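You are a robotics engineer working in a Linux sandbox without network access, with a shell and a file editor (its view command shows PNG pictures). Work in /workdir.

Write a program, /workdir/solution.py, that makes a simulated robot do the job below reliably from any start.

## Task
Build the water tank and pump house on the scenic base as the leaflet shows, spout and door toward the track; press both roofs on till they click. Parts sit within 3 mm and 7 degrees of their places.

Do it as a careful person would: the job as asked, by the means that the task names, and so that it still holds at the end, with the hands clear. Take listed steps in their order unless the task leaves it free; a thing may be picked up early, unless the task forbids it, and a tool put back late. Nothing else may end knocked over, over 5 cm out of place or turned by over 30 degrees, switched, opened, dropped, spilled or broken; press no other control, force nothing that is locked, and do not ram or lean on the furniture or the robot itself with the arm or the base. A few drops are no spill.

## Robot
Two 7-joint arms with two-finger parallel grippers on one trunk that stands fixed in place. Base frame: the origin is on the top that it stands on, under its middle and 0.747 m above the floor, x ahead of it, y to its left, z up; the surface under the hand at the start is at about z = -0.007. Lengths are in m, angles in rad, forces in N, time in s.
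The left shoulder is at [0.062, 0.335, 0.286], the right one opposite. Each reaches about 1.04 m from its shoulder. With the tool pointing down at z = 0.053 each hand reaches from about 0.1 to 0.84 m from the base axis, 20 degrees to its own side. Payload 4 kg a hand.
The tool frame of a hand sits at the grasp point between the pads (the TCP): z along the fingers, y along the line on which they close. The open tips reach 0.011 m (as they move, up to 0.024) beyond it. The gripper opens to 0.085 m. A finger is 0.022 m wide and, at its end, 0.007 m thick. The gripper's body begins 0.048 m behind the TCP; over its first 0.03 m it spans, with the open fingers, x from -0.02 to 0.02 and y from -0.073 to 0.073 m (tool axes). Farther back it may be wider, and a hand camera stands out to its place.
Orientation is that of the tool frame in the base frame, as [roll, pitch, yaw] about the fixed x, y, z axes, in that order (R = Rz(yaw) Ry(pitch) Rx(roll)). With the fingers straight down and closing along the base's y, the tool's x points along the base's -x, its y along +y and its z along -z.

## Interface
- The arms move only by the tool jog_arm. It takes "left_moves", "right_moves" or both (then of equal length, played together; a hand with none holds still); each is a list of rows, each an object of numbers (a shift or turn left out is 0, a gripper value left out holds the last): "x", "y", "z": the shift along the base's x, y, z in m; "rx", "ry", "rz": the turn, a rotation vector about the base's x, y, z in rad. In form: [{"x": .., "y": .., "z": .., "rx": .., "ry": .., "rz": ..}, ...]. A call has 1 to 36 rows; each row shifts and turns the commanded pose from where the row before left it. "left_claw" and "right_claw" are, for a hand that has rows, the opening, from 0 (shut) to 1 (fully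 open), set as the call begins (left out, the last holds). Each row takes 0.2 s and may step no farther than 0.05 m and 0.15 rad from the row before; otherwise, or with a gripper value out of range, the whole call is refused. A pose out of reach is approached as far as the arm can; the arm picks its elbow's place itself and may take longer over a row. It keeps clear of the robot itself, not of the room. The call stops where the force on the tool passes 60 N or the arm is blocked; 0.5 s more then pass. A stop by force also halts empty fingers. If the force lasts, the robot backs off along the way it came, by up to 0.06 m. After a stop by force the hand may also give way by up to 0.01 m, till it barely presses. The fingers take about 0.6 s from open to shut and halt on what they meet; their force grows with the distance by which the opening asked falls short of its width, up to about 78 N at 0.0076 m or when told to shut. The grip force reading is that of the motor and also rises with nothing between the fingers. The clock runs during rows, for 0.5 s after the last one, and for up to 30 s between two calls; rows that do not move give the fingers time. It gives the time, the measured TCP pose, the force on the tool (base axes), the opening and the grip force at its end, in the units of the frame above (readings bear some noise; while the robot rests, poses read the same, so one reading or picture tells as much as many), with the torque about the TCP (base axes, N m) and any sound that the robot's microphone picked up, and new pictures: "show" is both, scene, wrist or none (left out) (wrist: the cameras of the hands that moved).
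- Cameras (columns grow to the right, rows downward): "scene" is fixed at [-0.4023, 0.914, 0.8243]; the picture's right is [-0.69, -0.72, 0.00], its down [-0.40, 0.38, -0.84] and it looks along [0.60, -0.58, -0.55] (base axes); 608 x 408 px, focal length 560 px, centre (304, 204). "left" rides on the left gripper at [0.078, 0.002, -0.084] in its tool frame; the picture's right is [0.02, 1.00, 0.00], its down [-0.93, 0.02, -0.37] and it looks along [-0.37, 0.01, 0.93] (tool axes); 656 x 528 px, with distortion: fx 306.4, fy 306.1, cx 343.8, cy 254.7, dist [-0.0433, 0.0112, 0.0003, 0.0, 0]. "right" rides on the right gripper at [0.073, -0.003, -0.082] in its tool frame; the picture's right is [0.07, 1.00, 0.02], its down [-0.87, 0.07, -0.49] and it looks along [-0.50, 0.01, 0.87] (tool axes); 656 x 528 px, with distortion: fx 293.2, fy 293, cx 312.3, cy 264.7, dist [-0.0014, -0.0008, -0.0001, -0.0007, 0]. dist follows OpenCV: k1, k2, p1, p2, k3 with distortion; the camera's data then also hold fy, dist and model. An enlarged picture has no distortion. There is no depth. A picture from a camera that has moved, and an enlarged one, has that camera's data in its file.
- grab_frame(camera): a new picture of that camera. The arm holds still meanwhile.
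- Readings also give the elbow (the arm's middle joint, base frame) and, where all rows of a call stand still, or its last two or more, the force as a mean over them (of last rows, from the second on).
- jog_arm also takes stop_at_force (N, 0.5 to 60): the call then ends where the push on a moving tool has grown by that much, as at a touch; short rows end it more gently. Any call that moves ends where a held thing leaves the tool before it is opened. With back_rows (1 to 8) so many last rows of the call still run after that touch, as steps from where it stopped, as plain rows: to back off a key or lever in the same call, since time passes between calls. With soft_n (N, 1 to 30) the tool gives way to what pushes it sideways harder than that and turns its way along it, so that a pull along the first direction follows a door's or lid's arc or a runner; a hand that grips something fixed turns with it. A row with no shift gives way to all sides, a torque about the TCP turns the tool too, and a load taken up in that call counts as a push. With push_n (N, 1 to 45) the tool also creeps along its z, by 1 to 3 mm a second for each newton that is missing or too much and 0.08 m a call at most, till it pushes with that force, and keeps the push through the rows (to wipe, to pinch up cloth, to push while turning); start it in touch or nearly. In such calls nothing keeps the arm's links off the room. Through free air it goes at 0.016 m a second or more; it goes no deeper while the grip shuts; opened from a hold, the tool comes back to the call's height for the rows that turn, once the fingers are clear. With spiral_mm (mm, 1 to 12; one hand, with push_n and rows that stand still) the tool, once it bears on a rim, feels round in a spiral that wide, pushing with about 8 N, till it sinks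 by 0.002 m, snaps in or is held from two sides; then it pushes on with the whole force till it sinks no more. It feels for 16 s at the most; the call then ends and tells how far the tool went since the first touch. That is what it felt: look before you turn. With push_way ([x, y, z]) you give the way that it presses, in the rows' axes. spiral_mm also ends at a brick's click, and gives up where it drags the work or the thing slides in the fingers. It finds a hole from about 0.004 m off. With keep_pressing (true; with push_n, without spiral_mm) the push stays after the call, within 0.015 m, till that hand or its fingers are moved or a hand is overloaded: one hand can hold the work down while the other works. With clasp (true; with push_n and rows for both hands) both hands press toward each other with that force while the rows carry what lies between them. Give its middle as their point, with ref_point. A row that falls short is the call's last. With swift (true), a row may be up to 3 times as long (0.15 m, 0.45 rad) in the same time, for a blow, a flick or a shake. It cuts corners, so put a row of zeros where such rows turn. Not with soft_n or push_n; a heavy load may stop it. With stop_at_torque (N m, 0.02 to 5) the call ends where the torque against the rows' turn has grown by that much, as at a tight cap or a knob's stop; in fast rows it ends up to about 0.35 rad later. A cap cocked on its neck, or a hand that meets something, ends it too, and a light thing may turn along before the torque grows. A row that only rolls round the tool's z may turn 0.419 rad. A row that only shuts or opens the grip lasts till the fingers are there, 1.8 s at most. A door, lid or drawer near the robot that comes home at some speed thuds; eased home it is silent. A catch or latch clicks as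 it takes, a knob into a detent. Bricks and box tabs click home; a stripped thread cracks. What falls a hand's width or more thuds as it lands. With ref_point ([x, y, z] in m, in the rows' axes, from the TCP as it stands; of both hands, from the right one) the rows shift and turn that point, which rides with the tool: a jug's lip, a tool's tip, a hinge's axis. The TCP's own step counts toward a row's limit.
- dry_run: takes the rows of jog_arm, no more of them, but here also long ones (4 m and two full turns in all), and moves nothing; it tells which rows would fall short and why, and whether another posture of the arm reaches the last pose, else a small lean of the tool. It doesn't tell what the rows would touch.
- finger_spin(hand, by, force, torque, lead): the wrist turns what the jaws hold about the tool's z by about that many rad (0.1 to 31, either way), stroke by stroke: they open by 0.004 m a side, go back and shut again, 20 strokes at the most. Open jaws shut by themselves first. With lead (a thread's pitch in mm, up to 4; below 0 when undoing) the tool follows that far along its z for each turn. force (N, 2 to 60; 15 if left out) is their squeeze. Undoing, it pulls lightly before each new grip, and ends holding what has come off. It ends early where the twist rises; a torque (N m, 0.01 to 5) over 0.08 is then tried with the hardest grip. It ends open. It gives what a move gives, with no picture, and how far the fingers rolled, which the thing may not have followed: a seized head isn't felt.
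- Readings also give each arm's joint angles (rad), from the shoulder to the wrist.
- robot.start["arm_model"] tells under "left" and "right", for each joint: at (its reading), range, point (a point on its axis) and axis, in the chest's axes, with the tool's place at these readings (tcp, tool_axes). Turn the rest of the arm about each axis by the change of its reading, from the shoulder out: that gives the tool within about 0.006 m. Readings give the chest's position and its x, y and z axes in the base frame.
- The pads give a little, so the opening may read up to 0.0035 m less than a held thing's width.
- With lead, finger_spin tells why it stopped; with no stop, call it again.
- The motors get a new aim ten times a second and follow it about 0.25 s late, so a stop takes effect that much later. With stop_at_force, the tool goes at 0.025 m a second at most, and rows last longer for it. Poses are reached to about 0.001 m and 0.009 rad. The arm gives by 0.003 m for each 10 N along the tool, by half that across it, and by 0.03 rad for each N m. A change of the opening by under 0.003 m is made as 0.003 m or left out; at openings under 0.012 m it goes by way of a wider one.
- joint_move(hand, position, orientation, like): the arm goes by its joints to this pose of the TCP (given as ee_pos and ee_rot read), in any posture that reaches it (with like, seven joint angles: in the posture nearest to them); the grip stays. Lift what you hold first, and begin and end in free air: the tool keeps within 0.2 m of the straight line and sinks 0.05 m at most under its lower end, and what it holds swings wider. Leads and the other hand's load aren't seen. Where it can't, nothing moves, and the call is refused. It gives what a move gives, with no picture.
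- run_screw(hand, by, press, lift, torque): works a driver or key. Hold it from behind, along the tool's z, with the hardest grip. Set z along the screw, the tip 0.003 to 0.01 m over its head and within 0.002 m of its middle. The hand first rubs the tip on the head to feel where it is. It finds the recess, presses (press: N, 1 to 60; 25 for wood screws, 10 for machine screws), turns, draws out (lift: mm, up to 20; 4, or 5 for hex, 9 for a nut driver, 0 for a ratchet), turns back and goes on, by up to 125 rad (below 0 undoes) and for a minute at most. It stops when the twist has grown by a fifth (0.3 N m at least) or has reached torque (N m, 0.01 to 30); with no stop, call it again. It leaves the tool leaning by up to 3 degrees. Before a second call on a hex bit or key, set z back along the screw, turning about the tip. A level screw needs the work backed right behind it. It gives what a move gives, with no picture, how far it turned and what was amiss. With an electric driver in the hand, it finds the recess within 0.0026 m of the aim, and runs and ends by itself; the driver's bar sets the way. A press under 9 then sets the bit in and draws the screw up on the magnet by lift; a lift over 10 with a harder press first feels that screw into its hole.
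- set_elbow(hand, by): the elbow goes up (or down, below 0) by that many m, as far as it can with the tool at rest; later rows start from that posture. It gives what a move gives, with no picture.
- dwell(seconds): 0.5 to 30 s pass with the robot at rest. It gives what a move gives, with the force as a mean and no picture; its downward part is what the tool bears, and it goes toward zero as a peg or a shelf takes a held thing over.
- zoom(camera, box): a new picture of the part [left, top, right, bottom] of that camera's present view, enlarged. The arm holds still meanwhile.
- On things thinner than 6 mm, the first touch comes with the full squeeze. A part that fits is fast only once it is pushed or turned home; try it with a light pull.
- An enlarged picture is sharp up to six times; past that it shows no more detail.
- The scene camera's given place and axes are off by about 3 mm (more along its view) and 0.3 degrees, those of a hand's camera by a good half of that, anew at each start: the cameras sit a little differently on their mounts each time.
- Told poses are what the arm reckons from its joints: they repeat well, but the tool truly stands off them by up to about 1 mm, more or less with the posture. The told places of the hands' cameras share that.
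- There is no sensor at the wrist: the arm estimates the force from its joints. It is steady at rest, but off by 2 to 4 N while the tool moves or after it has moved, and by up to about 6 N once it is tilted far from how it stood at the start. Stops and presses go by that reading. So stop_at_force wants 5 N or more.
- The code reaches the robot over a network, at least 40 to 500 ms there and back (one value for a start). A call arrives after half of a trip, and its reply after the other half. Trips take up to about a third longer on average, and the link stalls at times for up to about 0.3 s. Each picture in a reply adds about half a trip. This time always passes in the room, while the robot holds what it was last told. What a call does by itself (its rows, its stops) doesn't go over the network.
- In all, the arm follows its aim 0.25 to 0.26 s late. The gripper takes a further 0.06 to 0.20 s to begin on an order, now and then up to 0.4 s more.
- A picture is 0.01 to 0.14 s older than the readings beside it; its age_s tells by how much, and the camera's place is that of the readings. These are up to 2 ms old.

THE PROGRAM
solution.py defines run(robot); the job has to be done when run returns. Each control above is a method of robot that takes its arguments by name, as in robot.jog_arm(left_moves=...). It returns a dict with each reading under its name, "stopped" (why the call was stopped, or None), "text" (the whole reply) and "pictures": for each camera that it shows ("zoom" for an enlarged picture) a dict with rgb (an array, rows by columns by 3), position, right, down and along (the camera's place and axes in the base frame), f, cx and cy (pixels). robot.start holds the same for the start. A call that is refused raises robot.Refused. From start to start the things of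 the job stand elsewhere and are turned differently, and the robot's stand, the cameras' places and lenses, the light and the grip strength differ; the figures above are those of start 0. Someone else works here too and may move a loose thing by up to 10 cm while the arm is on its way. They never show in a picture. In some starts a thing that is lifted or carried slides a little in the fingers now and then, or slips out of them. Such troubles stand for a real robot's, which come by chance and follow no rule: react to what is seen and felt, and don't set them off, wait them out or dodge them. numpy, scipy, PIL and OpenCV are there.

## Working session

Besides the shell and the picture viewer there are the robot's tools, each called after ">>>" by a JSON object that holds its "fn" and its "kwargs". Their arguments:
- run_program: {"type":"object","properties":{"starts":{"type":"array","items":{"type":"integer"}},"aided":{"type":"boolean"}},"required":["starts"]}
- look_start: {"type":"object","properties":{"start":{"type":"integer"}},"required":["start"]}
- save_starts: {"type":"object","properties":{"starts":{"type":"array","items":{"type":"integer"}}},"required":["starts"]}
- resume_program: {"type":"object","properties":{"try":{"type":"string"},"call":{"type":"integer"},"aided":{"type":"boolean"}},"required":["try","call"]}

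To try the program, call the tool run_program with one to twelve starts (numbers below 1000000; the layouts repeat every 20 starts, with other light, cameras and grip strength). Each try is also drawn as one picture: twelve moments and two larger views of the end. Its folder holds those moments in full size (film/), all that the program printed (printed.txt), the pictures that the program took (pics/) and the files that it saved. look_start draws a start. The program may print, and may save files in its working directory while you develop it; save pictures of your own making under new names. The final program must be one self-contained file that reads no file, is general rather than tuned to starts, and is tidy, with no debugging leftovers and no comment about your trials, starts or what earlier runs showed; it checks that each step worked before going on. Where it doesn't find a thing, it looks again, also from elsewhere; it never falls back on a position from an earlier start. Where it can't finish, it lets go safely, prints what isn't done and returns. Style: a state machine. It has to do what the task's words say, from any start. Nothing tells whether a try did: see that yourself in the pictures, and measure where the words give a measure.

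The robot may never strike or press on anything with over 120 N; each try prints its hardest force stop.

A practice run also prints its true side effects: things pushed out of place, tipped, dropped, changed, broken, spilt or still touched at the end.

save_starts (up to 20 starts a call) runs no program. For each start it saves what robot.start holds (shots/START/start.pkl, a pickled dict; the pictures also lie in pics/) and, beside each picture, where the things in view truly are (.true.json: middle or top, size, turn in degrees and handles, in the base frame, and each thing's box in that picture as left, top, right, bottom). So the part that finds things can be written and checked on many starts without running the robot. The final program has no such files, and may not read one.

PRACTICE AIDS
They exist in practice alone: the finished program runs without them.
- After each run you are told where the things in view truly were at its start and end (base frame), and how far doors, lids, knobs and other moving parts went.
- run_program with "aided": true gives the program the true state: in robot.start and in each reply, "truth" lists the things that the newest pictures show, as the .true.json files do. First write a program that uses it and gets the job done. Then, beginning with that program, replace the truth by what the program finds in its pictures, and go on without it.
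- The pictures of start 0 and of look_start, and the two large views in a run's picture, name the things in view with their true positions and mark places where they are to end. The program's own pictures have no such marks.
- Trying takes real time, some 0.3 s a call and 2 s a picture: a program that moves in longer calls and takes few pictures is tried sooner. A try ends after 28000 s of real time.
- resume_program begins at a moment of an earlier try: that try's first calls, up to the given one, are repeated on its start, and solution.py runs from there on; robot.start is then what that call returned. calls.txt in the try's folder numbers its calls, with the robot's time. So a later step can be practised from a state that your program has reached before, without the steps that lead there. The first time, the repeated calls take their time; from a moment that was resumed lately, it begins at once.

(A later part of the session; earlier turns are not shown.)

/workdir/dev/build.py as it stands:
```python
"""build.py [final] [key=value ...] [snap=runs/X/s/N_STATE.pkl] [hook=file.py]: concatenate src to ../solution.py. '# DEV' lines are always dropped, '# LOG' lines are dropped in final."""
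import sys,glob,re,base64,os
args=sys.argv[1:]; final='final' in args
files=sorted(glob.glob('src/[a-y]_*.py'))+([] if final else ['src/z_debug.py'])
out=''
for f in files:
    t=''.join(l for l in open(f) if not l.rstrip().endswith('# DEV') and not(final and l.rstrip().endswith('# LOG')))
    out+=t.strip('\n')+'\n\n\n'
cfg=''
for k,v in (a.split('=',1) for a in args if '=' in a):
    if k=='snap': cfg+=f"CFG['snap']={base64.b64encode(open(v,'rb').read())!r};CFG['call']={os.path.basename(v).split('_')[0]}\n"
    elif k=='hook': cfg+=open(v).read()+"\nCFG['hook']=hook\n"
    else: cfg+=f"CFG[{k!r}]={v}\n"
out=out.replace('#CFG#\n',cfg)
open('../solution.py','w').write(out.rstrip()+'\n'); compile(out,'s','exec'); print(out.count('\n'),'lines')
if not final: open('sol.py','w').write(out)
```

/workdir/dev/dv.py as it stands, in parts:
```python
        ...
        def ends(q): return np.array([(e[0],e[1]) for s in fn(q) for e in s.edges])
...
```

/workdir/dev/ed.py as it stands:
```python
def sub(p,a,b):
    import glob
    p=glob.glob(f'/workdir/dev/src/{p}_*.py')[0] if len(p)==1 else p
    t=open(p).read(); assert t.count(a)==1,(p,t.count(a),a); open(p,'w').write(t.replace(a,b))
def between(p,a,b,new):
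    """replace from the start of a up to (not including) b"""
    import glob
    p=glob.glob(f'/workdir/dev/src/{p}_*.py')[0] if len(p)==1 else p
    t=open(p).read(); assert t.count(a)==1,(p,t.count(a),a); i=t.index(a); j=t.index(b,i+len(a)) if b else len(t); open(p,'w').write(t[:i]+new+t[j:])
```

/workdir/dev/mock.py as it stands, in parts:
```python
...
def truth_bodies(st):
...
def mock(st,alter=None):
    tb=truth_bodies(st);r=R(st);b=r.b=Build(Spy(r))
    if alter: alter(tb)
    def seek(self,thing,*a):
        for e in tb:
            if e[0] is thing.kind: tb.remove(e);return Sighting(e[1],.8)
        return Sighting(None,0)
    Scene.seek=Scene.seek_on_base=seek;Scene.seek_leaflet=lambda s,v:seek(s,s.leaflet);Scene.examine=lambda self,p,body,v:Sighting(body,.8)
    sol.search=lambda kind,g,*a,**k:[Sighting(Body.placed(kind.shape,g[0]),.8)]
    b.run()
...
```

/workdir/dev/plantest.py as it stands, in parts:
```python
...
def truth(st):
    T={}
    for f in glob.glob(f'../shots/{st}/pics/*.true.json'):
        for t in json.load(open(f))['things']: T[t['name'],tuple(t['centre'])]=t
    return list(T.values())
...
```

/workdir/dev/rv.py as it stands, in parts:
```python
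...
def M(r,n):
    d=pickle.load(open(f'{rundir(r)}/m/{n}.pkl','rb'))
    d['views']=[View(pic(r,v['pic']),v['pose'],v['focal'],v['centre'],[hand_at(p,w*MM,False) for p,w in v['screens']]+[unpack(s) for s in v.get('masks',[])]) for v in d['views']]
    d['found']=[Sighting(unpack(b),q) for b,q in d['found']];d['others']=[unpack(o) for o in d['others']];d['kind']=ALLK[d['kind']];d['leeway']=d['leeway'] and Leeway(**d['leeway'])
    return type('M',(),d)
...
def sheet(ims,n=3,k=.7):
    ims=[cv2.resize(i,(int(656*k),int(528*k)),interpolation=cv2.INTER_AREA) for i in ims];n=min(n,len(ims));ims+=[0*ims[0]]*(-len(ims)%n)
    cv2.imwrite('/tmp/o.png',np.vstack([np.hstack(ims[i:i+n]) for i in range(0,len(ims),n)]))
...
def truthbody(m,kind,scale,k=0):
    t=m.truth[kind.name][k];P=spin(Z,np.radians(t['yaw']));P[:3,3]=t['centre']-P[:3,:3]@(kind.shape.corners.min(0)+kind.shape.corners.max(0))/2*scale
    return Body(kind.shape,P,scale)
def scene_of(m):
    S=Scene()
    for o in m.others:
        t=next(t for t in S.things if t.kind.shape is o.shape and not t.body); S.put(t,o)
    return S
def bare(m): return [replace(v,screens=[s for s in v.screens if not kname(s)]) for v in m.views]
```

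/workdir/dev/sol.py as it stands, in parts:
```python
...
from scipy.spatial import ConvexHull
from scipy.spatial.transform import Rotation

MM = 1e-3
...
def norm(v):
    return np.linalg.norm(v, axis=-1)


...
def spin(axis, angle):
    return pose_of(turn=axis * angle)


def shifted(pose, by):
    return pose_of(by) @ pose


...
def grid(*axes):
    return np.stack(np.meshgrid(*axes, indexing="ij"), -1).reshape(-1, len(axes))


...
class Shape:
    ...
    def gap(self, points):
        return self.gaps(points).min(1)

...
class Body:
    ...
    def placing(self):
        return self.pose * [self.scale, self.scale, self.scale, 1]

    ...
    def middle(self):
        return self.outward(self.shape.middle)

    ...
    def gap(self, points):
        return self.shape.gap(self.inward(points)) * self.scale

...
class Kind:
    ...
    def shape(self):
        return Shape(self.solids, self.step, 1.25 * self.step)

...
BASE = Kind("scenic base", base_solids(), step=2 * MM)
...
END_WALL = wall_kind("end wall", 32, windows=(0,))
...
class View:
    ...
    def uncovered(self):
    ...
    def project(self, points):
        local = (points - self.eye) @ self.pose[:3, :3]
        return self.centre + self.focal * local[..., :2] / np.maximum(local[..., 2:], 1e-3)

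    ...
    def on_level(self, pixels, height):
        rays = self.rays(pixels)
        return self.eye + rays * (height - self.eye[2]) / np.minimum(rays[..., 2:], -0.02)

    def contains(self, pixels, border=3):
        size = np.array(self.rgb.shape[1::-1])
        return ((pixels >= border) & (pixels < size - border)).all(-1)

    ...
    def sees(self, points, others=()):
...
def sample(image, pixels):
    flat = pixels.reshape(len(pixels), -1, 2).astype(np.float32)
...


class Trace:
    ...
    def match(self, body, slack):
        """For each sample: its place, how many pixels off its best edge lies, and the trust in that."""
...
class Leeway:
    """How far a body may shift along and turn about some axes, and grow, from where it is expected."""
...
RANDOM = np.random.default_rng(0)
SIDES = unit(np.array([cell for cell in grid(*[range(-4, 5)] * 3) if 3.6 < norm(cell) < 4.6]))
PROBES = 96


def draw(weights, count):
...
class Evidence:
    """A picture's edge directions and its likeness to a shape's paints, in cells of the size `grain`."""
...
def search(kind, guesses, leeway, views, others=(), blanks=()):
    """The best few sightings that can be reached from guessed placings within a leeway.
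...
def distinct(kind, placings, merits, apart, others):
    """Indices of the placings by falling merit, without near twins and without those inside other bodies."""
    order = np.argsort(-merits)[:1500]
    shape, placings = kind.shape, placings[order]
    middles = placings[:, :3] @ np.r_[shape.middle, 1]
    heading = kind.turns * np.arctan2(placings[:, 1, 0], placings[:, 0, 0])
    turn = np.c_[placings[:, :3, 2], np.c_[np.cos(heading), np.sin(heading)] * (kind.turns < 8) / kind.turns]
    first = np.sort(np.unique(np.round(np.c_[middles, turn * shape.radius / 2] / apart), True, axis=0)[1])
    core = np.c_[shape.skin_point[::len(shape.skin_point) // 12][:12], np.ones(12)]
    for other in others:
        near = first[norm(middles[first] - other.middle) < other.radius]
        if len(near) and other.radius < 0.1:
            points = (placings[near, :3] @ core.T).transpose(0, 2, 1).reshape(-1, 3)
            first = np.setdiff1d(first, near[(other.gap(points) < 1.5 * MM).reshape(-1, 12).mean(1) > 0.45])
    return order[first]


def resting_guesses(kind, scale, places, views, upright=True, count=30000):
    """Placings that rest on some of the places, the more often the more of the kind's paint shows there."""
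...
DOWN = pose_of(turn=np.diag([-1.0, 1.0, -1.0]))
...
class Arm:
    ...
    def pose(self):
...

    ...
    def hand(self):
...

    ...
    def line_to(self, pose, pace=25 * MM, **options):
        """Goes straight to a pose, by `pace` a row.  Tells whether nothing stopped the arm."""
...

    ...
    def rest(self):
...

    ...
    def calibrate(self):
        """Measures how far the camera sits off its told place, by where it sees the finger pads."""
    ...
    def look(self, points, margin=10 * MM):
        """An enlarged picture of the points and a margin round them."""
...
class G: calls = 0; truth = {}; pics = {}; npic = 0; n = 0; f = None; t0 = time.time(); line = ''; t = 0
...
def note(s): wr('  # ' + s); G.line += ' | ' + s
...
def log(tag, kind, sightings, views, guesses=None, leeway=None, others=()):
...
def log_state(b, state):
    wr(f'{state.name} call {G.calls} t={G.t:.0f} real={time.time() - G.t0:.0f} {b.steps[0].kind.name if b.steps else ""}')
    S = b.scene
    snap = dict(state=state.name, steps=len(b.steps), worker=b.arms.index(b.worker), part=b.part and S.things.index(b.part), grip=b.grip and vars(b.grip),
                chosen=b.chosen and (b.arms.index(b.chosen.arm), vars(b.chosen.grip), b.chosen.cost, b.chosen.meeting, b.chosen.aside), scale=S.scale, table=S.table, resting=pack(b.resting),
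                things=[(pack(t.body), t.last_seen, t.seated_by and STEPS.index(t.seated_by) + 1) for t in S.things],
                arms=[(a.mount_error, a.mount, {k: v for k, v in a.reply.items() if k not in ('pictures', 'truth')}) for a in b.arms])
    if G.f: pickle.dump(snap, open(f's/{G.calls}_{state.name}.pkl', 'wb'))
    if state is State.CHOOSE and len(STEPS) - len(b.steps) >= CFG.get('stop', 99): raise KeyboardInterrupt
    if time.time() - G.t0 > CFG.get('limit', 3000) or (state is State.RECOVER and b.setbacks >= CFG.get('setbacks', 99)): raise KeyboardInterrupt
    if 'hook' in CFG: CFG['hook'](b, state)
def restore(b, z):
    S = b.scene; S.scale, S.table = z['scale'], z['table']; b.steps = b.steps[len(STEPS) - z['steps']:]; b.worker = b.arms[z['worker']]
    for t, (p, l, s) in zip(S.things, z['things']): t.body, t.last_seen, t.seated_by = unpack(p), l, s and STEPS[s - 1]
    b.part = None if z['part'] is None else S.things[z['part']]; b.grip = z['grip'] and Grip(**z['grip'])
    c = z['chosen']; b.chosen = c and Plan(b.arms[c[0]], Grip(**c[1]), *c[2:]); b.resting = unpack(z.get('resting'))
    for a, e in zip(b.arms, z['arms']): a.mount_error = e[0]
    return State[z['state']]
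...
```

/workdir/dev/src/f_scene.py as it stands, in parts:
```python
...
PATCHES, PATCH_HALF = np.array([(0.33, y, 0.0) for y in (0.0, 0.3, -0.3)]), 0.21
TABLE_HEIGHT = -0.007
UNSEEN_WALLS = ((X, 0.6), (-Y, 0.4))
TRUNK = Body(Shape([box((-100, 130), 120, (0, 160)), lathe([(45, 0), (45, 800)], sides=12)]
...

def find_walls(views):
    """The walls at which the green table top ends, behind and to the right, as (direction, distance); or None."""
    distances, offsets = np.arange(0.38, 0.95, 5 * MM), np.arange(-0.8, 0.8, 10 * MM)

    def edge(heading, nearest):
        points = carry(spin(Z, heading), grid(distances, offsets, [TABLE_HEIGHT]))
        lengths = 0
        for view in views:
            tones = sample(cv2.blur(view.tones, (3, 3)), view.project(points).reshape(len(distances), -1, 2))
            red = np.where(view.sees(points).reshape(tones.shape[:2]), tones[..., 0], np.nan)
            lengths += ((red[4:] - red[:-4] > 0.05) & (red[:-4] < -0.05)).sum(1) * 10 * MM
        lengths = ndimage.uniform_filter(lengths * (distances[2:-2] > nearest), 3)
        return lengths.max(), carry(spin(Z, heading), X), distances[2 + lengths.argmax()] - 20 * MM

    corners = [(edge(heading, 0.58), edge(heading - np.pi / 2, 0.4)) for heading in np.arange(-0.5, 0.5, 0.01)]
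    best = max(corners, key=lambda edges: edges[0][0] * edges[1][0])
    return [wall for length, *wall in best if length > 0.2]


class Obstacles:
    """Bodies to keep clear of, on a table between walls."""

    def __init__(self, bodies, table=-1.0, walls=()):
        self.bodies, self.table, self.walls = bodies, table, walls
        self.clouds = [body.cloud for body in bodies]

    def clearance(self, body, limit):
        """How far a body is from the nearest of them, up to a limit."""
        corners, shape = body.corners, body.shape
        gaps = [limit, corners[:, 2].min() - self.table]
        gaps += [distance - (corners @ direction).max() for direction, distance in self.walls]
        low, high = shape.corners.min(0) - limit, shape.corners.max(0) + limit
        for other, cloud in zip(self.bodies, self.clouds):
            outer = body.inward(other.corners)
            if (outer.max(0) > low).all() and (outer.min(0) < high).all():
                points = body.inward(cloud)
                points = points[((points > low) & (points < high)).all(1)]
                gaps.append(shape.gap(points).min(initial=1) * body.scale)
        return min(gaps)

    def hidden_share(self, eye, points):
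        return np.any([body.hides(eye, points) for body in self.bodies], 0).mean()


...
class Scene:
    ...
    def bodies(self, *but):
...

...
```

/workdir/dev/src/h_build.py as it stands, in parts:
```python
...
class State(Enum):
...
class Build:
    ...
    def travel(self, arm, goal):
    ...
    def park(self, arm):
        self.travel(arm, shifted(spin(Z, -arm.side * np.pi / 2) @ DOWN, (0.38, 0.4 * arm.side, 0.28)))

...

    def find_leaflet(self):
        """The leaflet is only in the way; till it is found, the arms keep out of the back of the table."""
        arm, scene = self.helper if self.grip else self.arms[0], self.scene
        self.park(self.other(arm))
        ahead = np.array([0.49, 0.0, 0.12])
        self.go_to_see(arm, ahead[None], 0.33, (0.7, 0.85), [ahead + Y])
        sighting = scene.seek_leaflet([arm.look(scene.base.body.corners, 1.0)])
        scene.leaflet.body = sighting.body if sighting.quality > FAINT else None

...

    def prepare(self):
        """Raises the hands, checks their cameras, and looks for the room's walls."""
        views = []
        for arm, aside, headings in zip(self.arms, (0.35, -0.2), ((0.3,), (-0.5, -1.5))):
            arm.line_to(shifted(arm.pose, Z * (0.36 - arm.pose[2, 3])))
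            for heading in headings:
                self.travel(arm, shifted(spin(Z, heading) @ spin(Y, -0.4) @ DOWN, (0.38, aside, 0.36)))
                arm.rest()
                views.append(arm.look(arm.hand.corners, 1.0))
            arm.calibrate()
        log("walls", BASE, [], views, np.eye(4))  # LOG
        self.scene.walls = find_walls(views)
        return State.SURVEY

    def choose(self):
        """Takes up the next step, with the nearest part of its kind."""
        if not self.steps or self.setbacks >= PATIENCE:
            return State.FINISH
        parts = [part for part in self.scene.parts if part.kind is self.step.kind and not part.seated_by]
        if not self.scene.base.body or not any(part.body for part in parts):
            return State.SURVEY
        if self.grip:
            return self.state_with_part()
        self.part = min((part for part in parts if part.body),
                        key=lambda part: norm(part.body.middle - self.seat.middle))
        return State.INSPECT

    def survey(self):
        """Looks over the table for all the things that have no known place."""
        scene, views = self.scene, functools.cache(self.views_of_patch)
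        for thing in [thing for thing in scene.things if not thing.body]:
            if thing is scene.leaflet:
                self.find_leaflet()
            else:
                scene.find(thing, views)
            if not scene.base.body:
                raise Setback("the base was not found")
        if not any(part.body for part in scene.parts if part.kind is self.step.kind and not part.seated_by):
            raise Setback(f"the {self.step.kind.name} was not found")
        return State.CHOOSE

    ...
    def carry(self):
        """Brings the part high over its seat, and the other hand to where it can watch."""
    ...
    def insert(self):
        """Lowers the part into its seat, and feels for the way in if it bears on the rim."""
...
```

View /tmp/o.png

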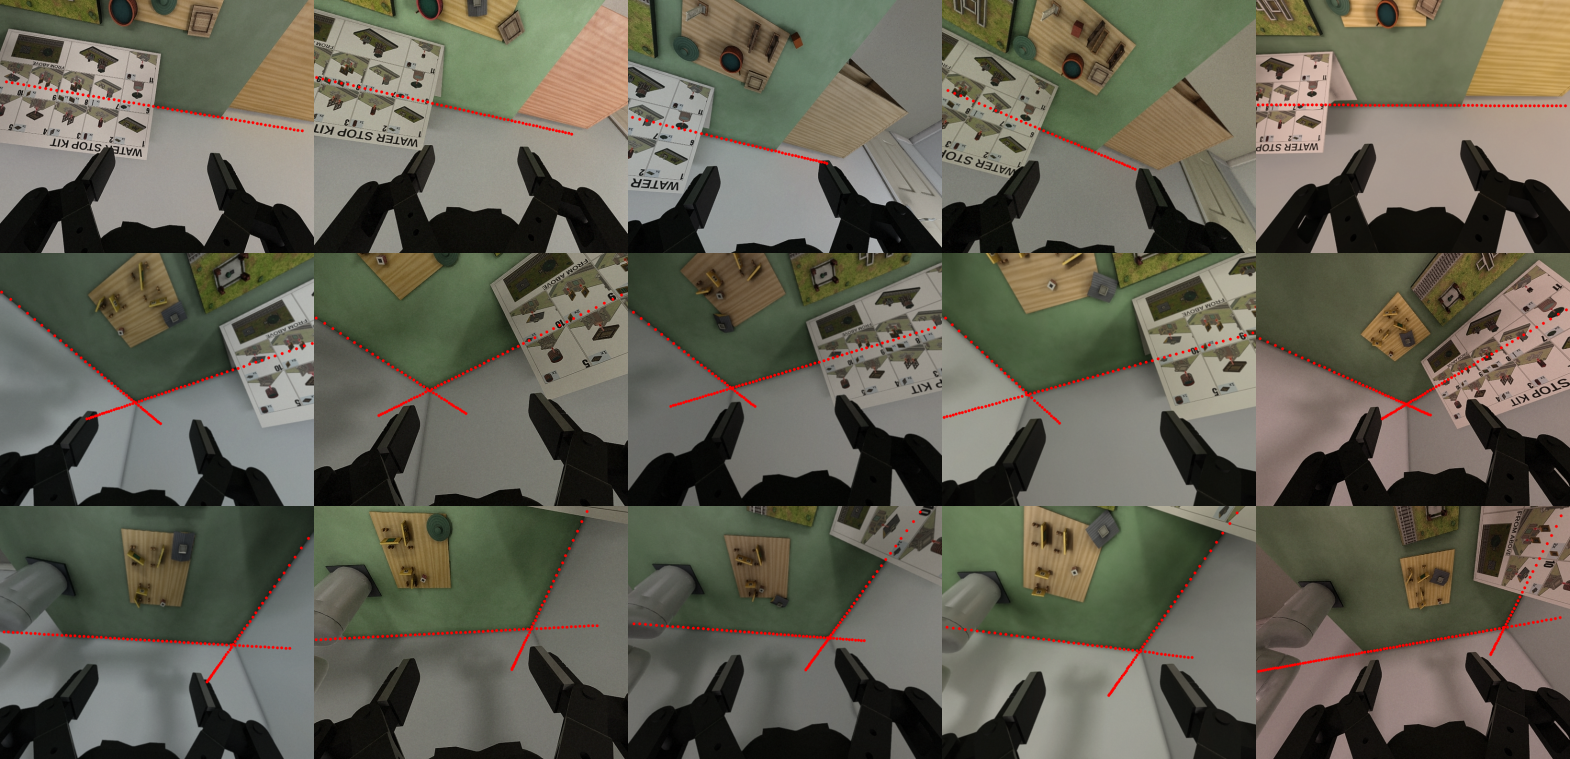

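```bash
cd /workdir/dev; cat > /tmp/e.py <<'EOF'
from ed import *
sub('f','UNSEEN_WALLS = ((X, 0.6), (-Y, 0.4))','UNSEEN_WALLS = ((X, 0.6), (-Y, 0.5))')
between('f','def find_walls(views):','class Obstacles:','''def find_walls(views):
    """The room's walls behind and to the right, as (direction, distance), by where the green table top ends."""
    tones = [cv2.blur(view.tones, (3, 3)) for view in views]

    def edge(heading, nearest):
        distances, lengths = nearest + np.arange(0, 0.4, 5 * MM), 0
        points = carry(spin(Z, heading), grid(distances, np.arange(-0.8, 0.8, 10 * MM), [TABLE_HEIGHT]))
        for view, image in zip(views, tones):
            red = sample(image, view.project(points).reshape(len(distances), -1, 2))[..., 0]
            red[~view.sees(points).reshape(red.shape)] = np.nan
            lengths += ((red[4:] - red[:-4] > 0.05) & (red[:-4] < 0.02)).sum(1) * 10 * MM
        lengths = ndimage.uniform_filter(lengths, 3)
        return lengths.max(), (carry(spin(Z, heading), X), distances[2 + lengths.argmax()] - 15 * MM)

    corners = [zip(edge(heading, 0.58), edge(heading - np.pi / 2, 0.41)) for heading in np.arange(-0.5, 0.5, 0.01)]
    lengths, walls = max(map(tuple, corners), key=lambda corner: np.prod(corner[0]))
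    note(f"walls {np.array(lengths) * 100} {[(np.round(d[1], 2).item(), np.round(x, 3).item()) for d, x in walls]}")  # LOG
    return walls if min(lengths) > 0.15 else UNSEEN_WALLS


''')
between('h','    def prepare(self):','    def choose(self):','''    def prepare(self):
        for arm in reversed(self.arms):
            arm.line_to(shifted(arm.pose, Z * (0.36 - arm.pose[2, 3])))
            self.park(arm)
            arm.calibrate()
        return State.SURVEY

''')
sub('h','(0.38, 0.4 * arm.side, 0.28)','(0.36, 0.02 + 0.38 * arm.side, 0.28)')
sub('h','''    def find_leaflet(self):''','''    def views_of_walls(self):
        views = []
        for arm, heading in zip((*self.arms, self.arms[1]), np.add((0.3, -0.6, -1.4), RANDOM.uniform(-0.2, 0.2))):
            self.travel(arm, shifted(spin(Z, heading) @ spin(Y, -0.4) @ DOWN, (0.38, 0.03 + 0.3 * arm.side, 0.36)))
            arm.rest()
            views.append(arm.look(arm.hand.corners, 1.0))
        return views

    def find_leaflet(self):''')
sub('h','''        scene, views = self.scene, functools.cache(self.views_of_patch)
''','''        scene, views = self.scene, functools.cache(self.views_of_patch)
        if scene.walls is UNSEEN_WALLS and not self.grip:
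            scene.walls = find_walls(self.views_of_walls())
''')
sub('z',"scale=S.scale, table=S.table,","scale=S.scale, table=S.table, walls=S.walls,")
sub('z',"b.worker = b.arms[z['worker']]","b.worker = b.arms[z['worker']]; S.walls = z.get('walls', ((X, .64), (-Y, .56)))")
sub('mock.py',"    sol.search=lambda","    B=next(b for k,b in tb if k is BASE);n,e=B.pose[:3,1],B.pose[:3,0];sol.find_walls=lambda v:((n,n@B.middle+.335),(e,e@B.middle+.575))\n    sol.search=lambda")
EOF
PYTHONPATH=. python /tmp/e.py; python build.py verbose=1; cat > /tmp/w2.py <<'EOF'
import sys; sys.path.insert(0,'/workdir/dev')
from rv import *
from mock import truth_bodies
for st in (18,10,13,7,19,12,11,2,6,16):
    n=[int(l.split()[0][1:]) for l in open(f'/workdir/runs/013_start{st}/log.txt') if ' walls ' in l][0]
    m=M(f'013_start{st}',n);W=find_walls(m.views);B=next(b for k,b in truth_bodies(st) if k is BASE);print(st,G.line,[round(float(x-d@B.middle),3) for d,x in W]);G.line=''
m=M('012_start12',31);S=scene_of(m)
for k in (0,1):
    b=truthbody(m,END_WALL,S.scale,k);print(b.middle)
    if b.middle[1]>-.37: continue
    V=bare(m);masked=[replace(v,screens=v.screens+S.bodies(*S.boards),rims=S.bodies(*S.parts)) for v in V]
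    for vs in (V,masked): print([round(s.quality,2) for s in search(END_WALL,b.placing[None],Leeway(2,.04),vs,m.others)])
    places=S.places(PATCHES[2])
    for board in S.boards: places[board.body.gap(places + 2 * MM * Z) < 0, 2] += 6 * MM * S.scale
    g=resting_guesses(END_WALL,S.scale,places,masked);print((norm(g[:,:2,3]-b.pose[:2,3])<.006).sum())
    for i in range(3): print([(round(s.quality,2),round(norm(s.body.middle-b.middle)/MM)) for s in search(END_WALL,g,Leeway((10, 10, 3), (0.1, 0.1, 0.5)),masked,m.others)])
    ims=[]
    for v in masked:
        if v.contains(v.project(b.middle)):
            im=(v.rgb[...,::-1]*(.5+.5*v.uncovered[...,None])).astype('u1')
            for p in v.project((g[::15]@np.r_[END_WALL.shape.middle,1])[:,:3]): cv2.circle(im,tuple(map(int,p)),1,(255,0,255),-1)
            e=Evidence(END_WALL.shape,v,b.middle,.3*MM);L=e.layers[3:].reshape(3,*(e.size[::-1]+2)).transpose(1,2,0)
            ims+=[im,(255*L).astype('u1')]
    sheet(ims,2,.9)
EOF
python /tmp/w2.py
```

```text
2139 lines
18  | walls [115.33 134.  ] [(0.12, 0.695), (-0.99, 0.59)] [0.332, 0.578]
10  | walls [128.   124.33] [(0.0, 0.665), (-1.0, 0.58)] [0.342, 0.59]
13  | walls [125.   120.67] [(-0.15, 0.735), (-0.99, 0.555)] [0.336, 0.59]
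7  | walls [129.33 101.33] [(-0.24, 0.7), (-0.97, 0.49)] [0.337, 0.583]
19  | walls [101.   147.67] [(0.23, 0.715), (-0.97, 0.71)] [0.333, 0.578]
12  | walls [118.67 101.67] [(-0.26, 0.67), (-0.97, 0.56)] [0.333, 0.584]
11  | walls [116.33 129.67] [(0.09, 0.65), (-1.0, 0.645)] [0.339, 0.584]
2  | walls [102.33 136.  ] [(0.19, 0.7), (-0.98, 0.605)] [0.337, 0.586]
6  | walls [114.33 119.33] [(-0.07, 0.725), (-1.0, 0.53)] [0.343, 0.581]
16  | walls [ 95.33 118.  ] [(-0.06, 0.665), (-1.0, 0.59)] [0.335, 0.582]
[ 0.21 -0.34  0.02]
[ 0.19 -0.39  0.02]
[np.float64(0.71), np.float64(0.71), np.float64(0.71), np.float64(0.71)]
[np.float64(0.69), np.float64(0.69), np.float64(0.69), np.float64(0.69)]
511
[(np.float64(0.69), 2), (np.float64(0.51), 187), (np.float64(0.5), 187)]
[(np.float64(0.51), 187), (np.float64(0.49), 187), (np.float64(0.49), 187)]
[(np.float64(0.69), 2), (np.float64(0.54), 188), (np.float64(0.5), 187)]
```

View /tmp/o.png

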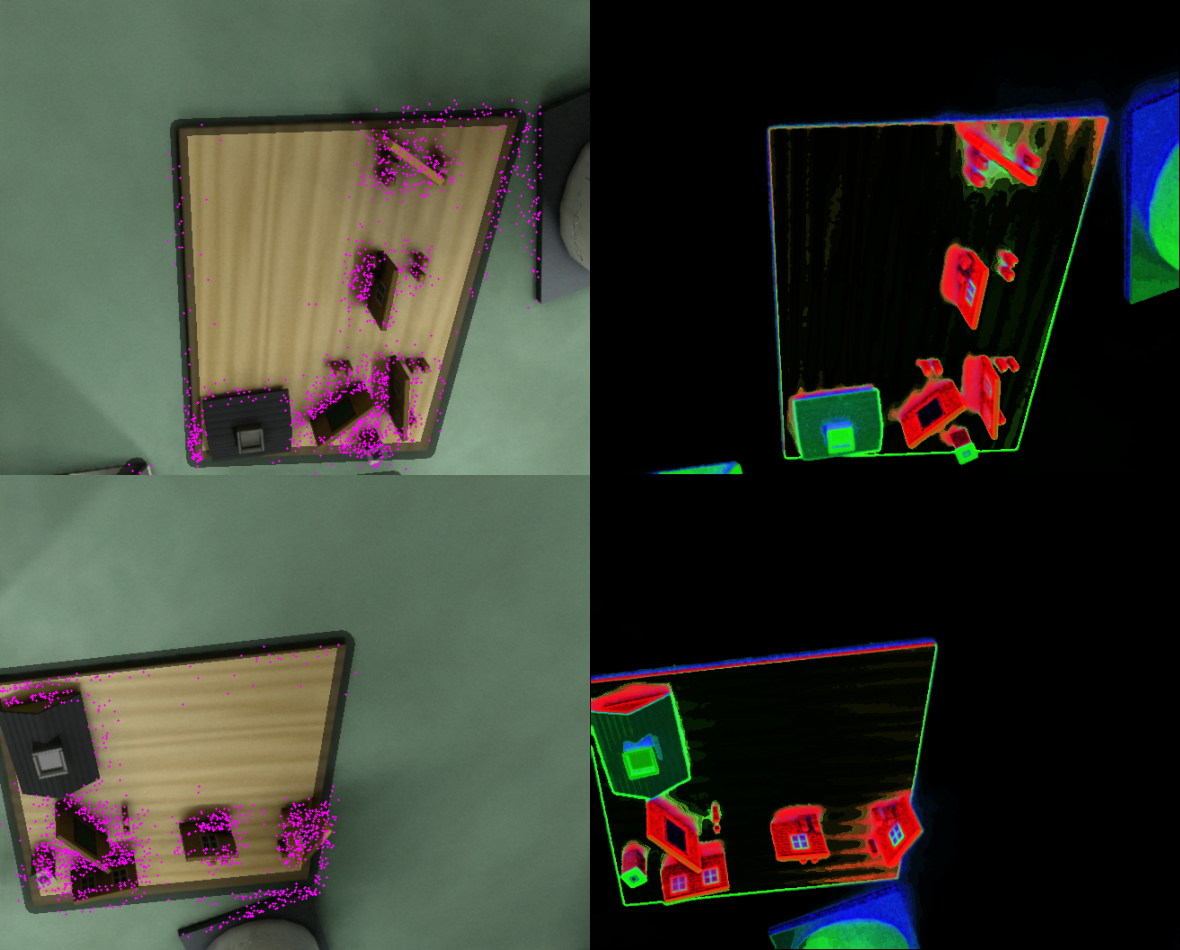

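```bash
cd /workdir/dev; cat > /tmp/e.py <<'EOF'
from ed import *
sub('d','''    """Indices of the placings by falling merit, without near twins and without those inside other bodies."""''','''    """Indices of the placings by falling merit, without near twins and without those inside other bodies.

    A placing ranks lower, the more better ones there are at about its place.
    """''')
sub('d','''    return order[first]
''','''    crowd = np.tril(cdist(middles[first], middles[first]) < 0.6 * shape.radius).sum(1)
    return order[first][np.argsort(CROWD * np.log(crowd) - merits[order[first]])]
''')
sub('d','PROBES = 96\n','PROBES = 96\nCROWD = 0.05\n')
sub('a','from scipy.spatial.transform','from scipy.spatial.distance import cdist\nfrom scipy.spatial.transform')
EOF
PYTHONPATH=. python /tmp/e.py; python build.py verbose=1; cat > bench.py <<'EOF'
"""bench.py CROWD: success of the first upright search for the small parts in saved surveys"""
from rv import *
import re,collections
sol.CROWD=float(sys.argv[1]);res=collections.defaultdict(list);t0=time.time()
for r in sorted(glob.glob('/workdir/runs/01[12]_*')):
    seen=set()
    for l in open(r+'/log.txt'):
        if l.startswith('INSPECT') and 'start12' not in r: break
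        x=re.match(r'  m(\d+) sight (end wall|chimney|two-window wall|door wall) g30000 p(\d+)',l)
        if not x: continue
        m=M(r,x[1]);S=scene_of(m);k=m.kind;key=(x[2],x[3],len(m.others))
        if key in seen or int(x[1])>200: continue
        seen.add(key);V=bare(m);mid=np.mean([v.on_level(np.array([328.,264]),0) for v in V],0);P=PATCHES[norm(PATCHES-mid).argmin()]
        T=[b for b in (truthbody(m,k,S.scale,i) for i in range(len(m.truth.get(k.name,[])))) if abs(b.middle-P)[:2].max()<.2 and all(norm(o.middle-b.middle)>.005 for o in m.others)]
        if not T: continue
        masked=[replace(v,screens=v.screens+S.bodies(*S.boards),rims=S.bodies(*S.parts)) for v in V];places=S.places(P)
        for board in S.boards: places[board.body.gap(places + 2 * MM * Z) < 0, 2] += 6 * MM * S.scale
        for body in S.bodies(*S.boards,*S.parts): places=places[body.gap(places+2*MM*Z)>3*MM]
        s=search(k,resting_guesses(k,S.scale,places,masked),Leeway((10,10,3),(.1,.1,.5)),masked,m.others)
        ok=min(norm(s[0].body.middle-b.middle) for b in T)<.004;res[k.name].append(ok)
        if not ok: print(r[-11:],l[:70].strip(),'-> %.2f'%s[0].quality,flush=True)
print(sys.argv[1],{k:f'{sum(v)}/{len(v)}' for k,v in res.items()},round(time.time()-t0))
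EOF
export OMP_NUM_THREADS=1 OPENBLAS_NUM_THREADS=1; python bench.py 0 > /tmp/b0.txt 2>&1 & python bench.py 0.05 > /tmp/b1.txt 2>&1; wait; cat /tmp/b0.txt /tmp/b1.txt
```

```text
2145 lines
012_start12 m31 sight end wall g30000 p20+8 q=0.52 0.50 0.47  err [131.7  47.1 -> 0.50
012_start12 m75 sight end wall g30000 p57+8 q=0.50 0.44 0.43  err [131.5  46.5 -> 0.55
012_start12 m145 sight end wall g30000 p131+8 q=0.45 0.45 0.44  err [131.5  46.1 -> 0.49
012_start15 m43 sight end wall g30000 p20+8 q=0.69 0.69 0.69  err [ 0.  -0.   0. -> 0.69
/012_start5 m24 sight door wall g30000 p20+8 q=0.67 0.65 0.65  err [ 1.3 -2.1 -1 -> 0.67
0 {'door wall': '11/12', 'two-window wall': '12/12', 'end wall': '23/27', 'chimney': '12/12'} 153
/011_start5 m23 sight door wall g30000 p20+8 q=0.66 0.65 0.61  err [ 0.3 -0.9 -1 -> 0.66
0.05 {'door wall': '11/12', 'two-window wall': '12/12', 'end wall': '27/27', 'chimney': '12/12'} 152
```

```bash
cd /workdir/runs/012_start12; grep -n -B22 -A24 'spiral 29.6$' log.txt | cut -c1-175
```

```text
648-CARRY call 582 t=1313 real=1570 end wall
649-    583 jog r [ 0.  0. 60.] stop_at_force=12.00 -> [ 416.7 -402.2  141.1] F[-0.1 -0.6 -4.2] w4.4 g93   
650-    584 joi r   -> [ 339.7 -114.7  207.7] F[ 1.2  0.7 -2.9] w4.4 g93   
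651-    585 joi l   -> [404.5  27.3 227.9] F[-1.5  1.5  0.9] w85.2 g0   
652-  m241 sight scenic base g1 p210+1 q=0.55 0.55 0.54 0.54 moved [-2.3 -0.6  0.5] [0.  0.  0.3] err [-1.4 -1.5  0.6] yaw 0.4 tilt 0/0
653-  m242 sight end wall g1 p209+2 q=0.78 0.73 0.72 0.72 moved [-0.4  0.4 -0.7] [-0.5  0.   0. ] err [-0.8  0.8 -1.1] yaw -0.1 tilt 1/1
654-ALIGN call 589 t=1323 real=1591 end wall
655-    590 jog r [  -1.2   -1.3 -105.8] stop_at_force=12.00 -> [ 338.2 -116.4  101.6] F[ 1.6  0.4 -0.1] w4.4 g93   
656-  m243 register house footings g1 p211+1 q=0.67 moved [ 2.4  1.6 -0. ] [ 0. -0.  0.] 
657-  m244 register house footings g1 p212+1 q=0.49 moved [ 0.9  2.4 -1.3] [ 0.  0. -0.] 
658-  m245 sight end wall g1 p211+2 q=0.68 0.67 0.62 moved [1.7 0.5 2. ] [ 0.7  0.9 -3.2] err [0.6 0.9 1.1] yaw -2.8 tilt 1/0
659-  # miss 3.2
660-    594 jog r [ 0.5  1.7 -2. ] stop_at_force=12.00 -> [ 339.8 -114.4  100. ] F[ 0.6 -0.2  0. ] w4.4 g93   
661-  m246 register house footings g1 p213+1 q=0.68 moved [-0.1  0.1  0. ] [0. 0. 0.] 
662-  m247 register house footings g1 p214+1 q=0.49 moved [-1.4  1.1 -1.1] [ 0.  0. -0.] 
663-  m248 sight end wall g1 p213+2 q=0.67 0.64 0.55 0.55 moved [-0.3  0.3  0.1] [ 0.1  0.  -0.2] err [0.8 0.6 1.1] yaw -3.3 tilt 0/1
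664-  # miss 0.7
665-    598 jog r [-0.8  0.  -0. ] stop_at_force=12.00 -> [ 338.6 -114.8   99.6] F[ 2.  -0.3 -1. ] w4.4 g92   
666-INSERT call 598 t=1341 real=1614 end wall
667-    599 jog r [  0.2   0.1 -40.6] stop_at_force=8.00 -> [ 338.8 -114.1   90.1] F[ 1.  -0.5  0.2] w4.4 g93  in row 11 (right hand): the force on the tool changed by as much
668-  # short 30.1
669-    600 jog r  push_n=8.00 spiral_mm=2.00 -> [ 338.5 -114.    89.6] F[ 7.6 -2.9  6.9] w4.4 g93   {'the right tool went since the first touch': [-0.0004, 0.0001, -0.0004]}
670:  # spiral 29.6
671-RECOVER call 600 t=1361 real=1654 end wall
672-    602 jog r [ 0.  0. 50.]  -> [ 335.2 -112.3  135. ] F[ 0.8 -0.5 -3.4] w4.4 g93   
673-CHOOSE call 602 t=1365 real=1660 end wall
674-CARRY call 602 t=1365 real=1660 end wall
675-SET_DOWN call 602 t=1365 real=1660 end wall
676-    603 joi l   -> [380.2 400.7 280. ] F[-0.8 -1.1 -0.2] w85.2 g0   
677-    604 jog r [ 0.   0.  33.2] stop_at_force=12.00 -> [ 334.8 -113.1  168.5] F[ 1.6  0.3 -3.1] w4.4 g93   
678-    605 joi r   -> [ 436.7 -355.8  168.2] F[ 1.5  2.2 -1.9] w4.4 g93   
679-    606 jog r [  -0.     0.8 -105. ] stop_at_force=12.00 -> [ 436.6 -354.    63.1] F[1.9 1.8 0.1] w4.4 g92   
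680-    607 jog r [  0.    0.  -26.9] stop_at_force=8.00 -> [ 436.9 -354.1   40.8] F[ 0.5  1.7 -1.2] w4.4 g92  in row 18 (right hand): the force on the tool changed by as much
681-    608 jog r  right_claw=0.11 -> [ 437.  -354.2   40.7] F[ 0.6  1.6 -1.8] w10.0 g0   
682-    609 jog r [-0.1  0.7 45. ]  -> [ 436.9 -353.4   86.1] F[ 1.6  0.1 -3.8] w10.0 g0   
683-CHOOSE call 609 t=1387 real=1686 end wall
684-INSPECT call 609 t=1387 real=1686 end wall
685-    610 jog r  right_claw=1.00 -> [ 436.7 -353.4   85.7] F[ 1.6  0.  -3.9] w85.2 g0   
686-    611 joi r   -> [ 416.  -368.8  165.2] F[ 0.   1.2 -1.9] w85.2 g0   
687-    614 joi r   -> [ 452.9 -377.5  164.9] F[ 0.3  1.1 -2.1] w85.2 g0   
688-  m249 sight end wall g24 p215+2 q=0.81 0.81 0.81  err [ 1.  -0.2 -1.6] yaw 0.3 tilt 0/1
689-  m250 sight house parts board g1 p217+1 q=0.74 0.74 0.74 0.74 moved [ 1.7 -1.7 -0.9] [0.  0.  0.1] err [ 0.8 -0.6 -0.9] yaw 0.5 tilt 0/0
690-  m251 sight gabled roof g1 p217+1 q=0.70 0.70 0.69 0.69 moved [ 1.7 -2.  -0.9] [-0.  -0.  -0.2] err [ 1.2 -0.6  0. ] yaw 0.3 tilt 0/0
691-  m252 sight chimney g1 p217+1 q=0.60 0.60 0.60 0.60 moved [ 1.6 -1.8 -0.2] [-0.  -0.   2.7] err [ 1.  -1.2 -0.4] yaw 3.0 tilt 1/0
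692-PLAN call 617 t=1398 real=1698 end wall
693-  # r c1.6 w4+12 z24 o0 t0
694-TAKE call 617 t=1398 real=1698 end wall
```

```bash
cd /workdir/dev; python - <<'EOF'
from ed import *
sub('d','CROWD = 0.05\n','');sub('d','CROWD * np.log','0.05 * np.log')
EOF
grep -n -B14 'check q0.64' ../runs/012_start15/log.txt | cut -c1-170 | head -16; python rv.py 012_start12 m242 m245 n2 k.9
```

```text
472-  m167 sight door wall g1 p114+2 q=0.77 0.77 0.77 0.77 moved [-0.1  0.5 -0.3] [ 0.4 -0.1 -0. ] err [-0.   0.7 -0.1] yaw 0.2 tilt 0/0
473-  # miss 1.1
474-    382 jog r [ 0.1 -0.2  0.9] stop_at_force=12.00 -> [ 310.5 -116.1   94.9] F[1.  0.6 0. ] w3.9 g55   
475-INSERT call 382 t=705 real=1018 door wall
476-    383 jog r [  0.4  -0.3 -39.7] stop_at_force=8.00 -> [ 310.9 -116.5   56.6] F[-0.2 -0.5  5.8] w3.9 g55   
477-  # short 0.4
478-RELEASE call 383 t=712 real=1028 door wall
479-    384 jog r  right_claw=0.11 -> [ 310.8 -116.6   56.5] F[ 0.  -0.2  0. ] w9.9 g0   
480-    385 jog r [  0.  -11.7  43.5]  -> [ 310.2 -127.7   97.5] F[1.  1.5 0.7] w9.9 g0   
481-CHECK call 385 t=715 real=1031 door wall
482-    386 jog r  right_claw=0.59 -> [ 310.1 -127.7   97.5] F[0.9 1.5 0.6] w49.9 g0   
483-  m168 register house footings g1 p116+1 q=0.68 moved [ 0.2  0.1 -0. ] [ 0.  0. -0.] 
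484-  m169 register house footings g1 p117+1 q=0.72 moved [-0.9  0.8  1. ] [ 0.  0. -0.] 
485-  m170 sight door wall g1 p116+2 q=0.64 0.62 0.61 0.60 moved [-0.8  0.7  1.3] [-0.5  1.9 -0.3] err [-0.6  1.2  1.1] yaw -0.3 tilt 2/0
486:  # check q0.64 [-0.8  0.7  1.3] 2.0
487:SUM door wall | r c1.6 w4+12 z24 o2 t15 | miss 4.1 | miss 1.1 | short 0.4 | check q0.64 [-0.8  0.7  1.3] 2.0
```

View /tmp/o.png

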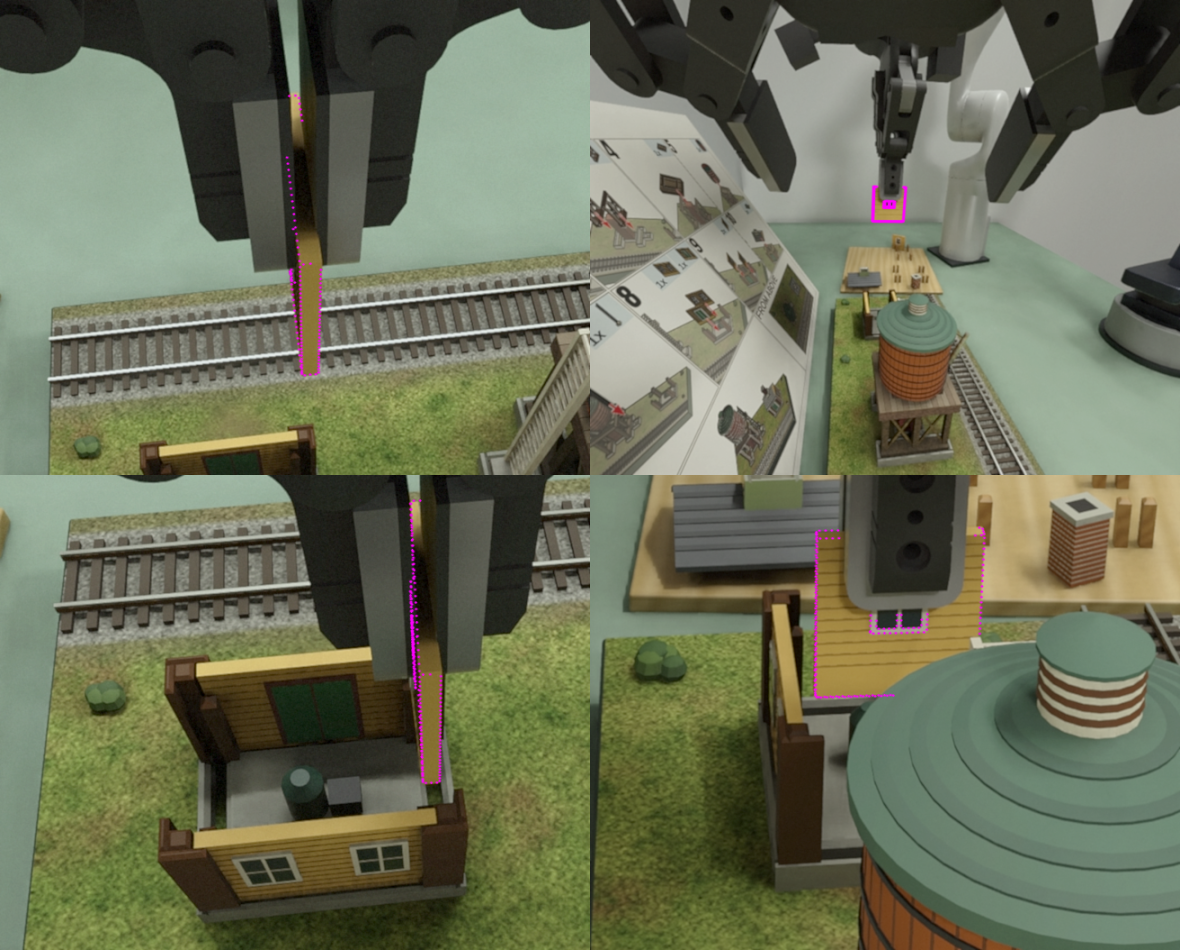

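```bash
cd /workdir/dev; grep -E 'sight door wall g(24|1) ' ../runs/012_start12/log.txt | cut -c1-60 | head -5;  for s in 12 15 2; do grep -E 'sight door wall g1 ' ../runs/012_start$s/log.txt | tail -1| cut -c1-50; done; A=$(grep -E 'sight door wall g1 ' ../runs/012_start12/log.txt | tail -1 | awk '{print $1}'); B=$(grep -E 'sight door wall g1 ' ../runs/012_start2/log.txt | tail -1 | awk '{print $1}'); python rv.py 012_start12 $A r012_start15 m170 r012_start2 $B n3 k.6
```

```text
  m25 sight door wall g24 p20+8 q=0.77 0.72 0.72  err [ 0.  
  m205 sight door wall g24 p181+2 q=0.77 0.65  err [-0.   0.
  m211 sight door wall g1 p184+1 q=0.74 0.73 0.73 0.73 moved
  m213 sight door wall g1 p185+2 q=0.80 0.78 0.76 moved [ 0.
  m216 sight door wall g1 p187+2 q=0.79 0.79 moved [0.3 1.2 
  m219 sight door wall g1 p189+2 q=0.73 0.73 0.73 
  m170 sight door wall g1 p116+2 q=0.64 0.62 0.61 
  m168 sight door wall g1 p108+2 q=0.77 0.77 0.77 
```

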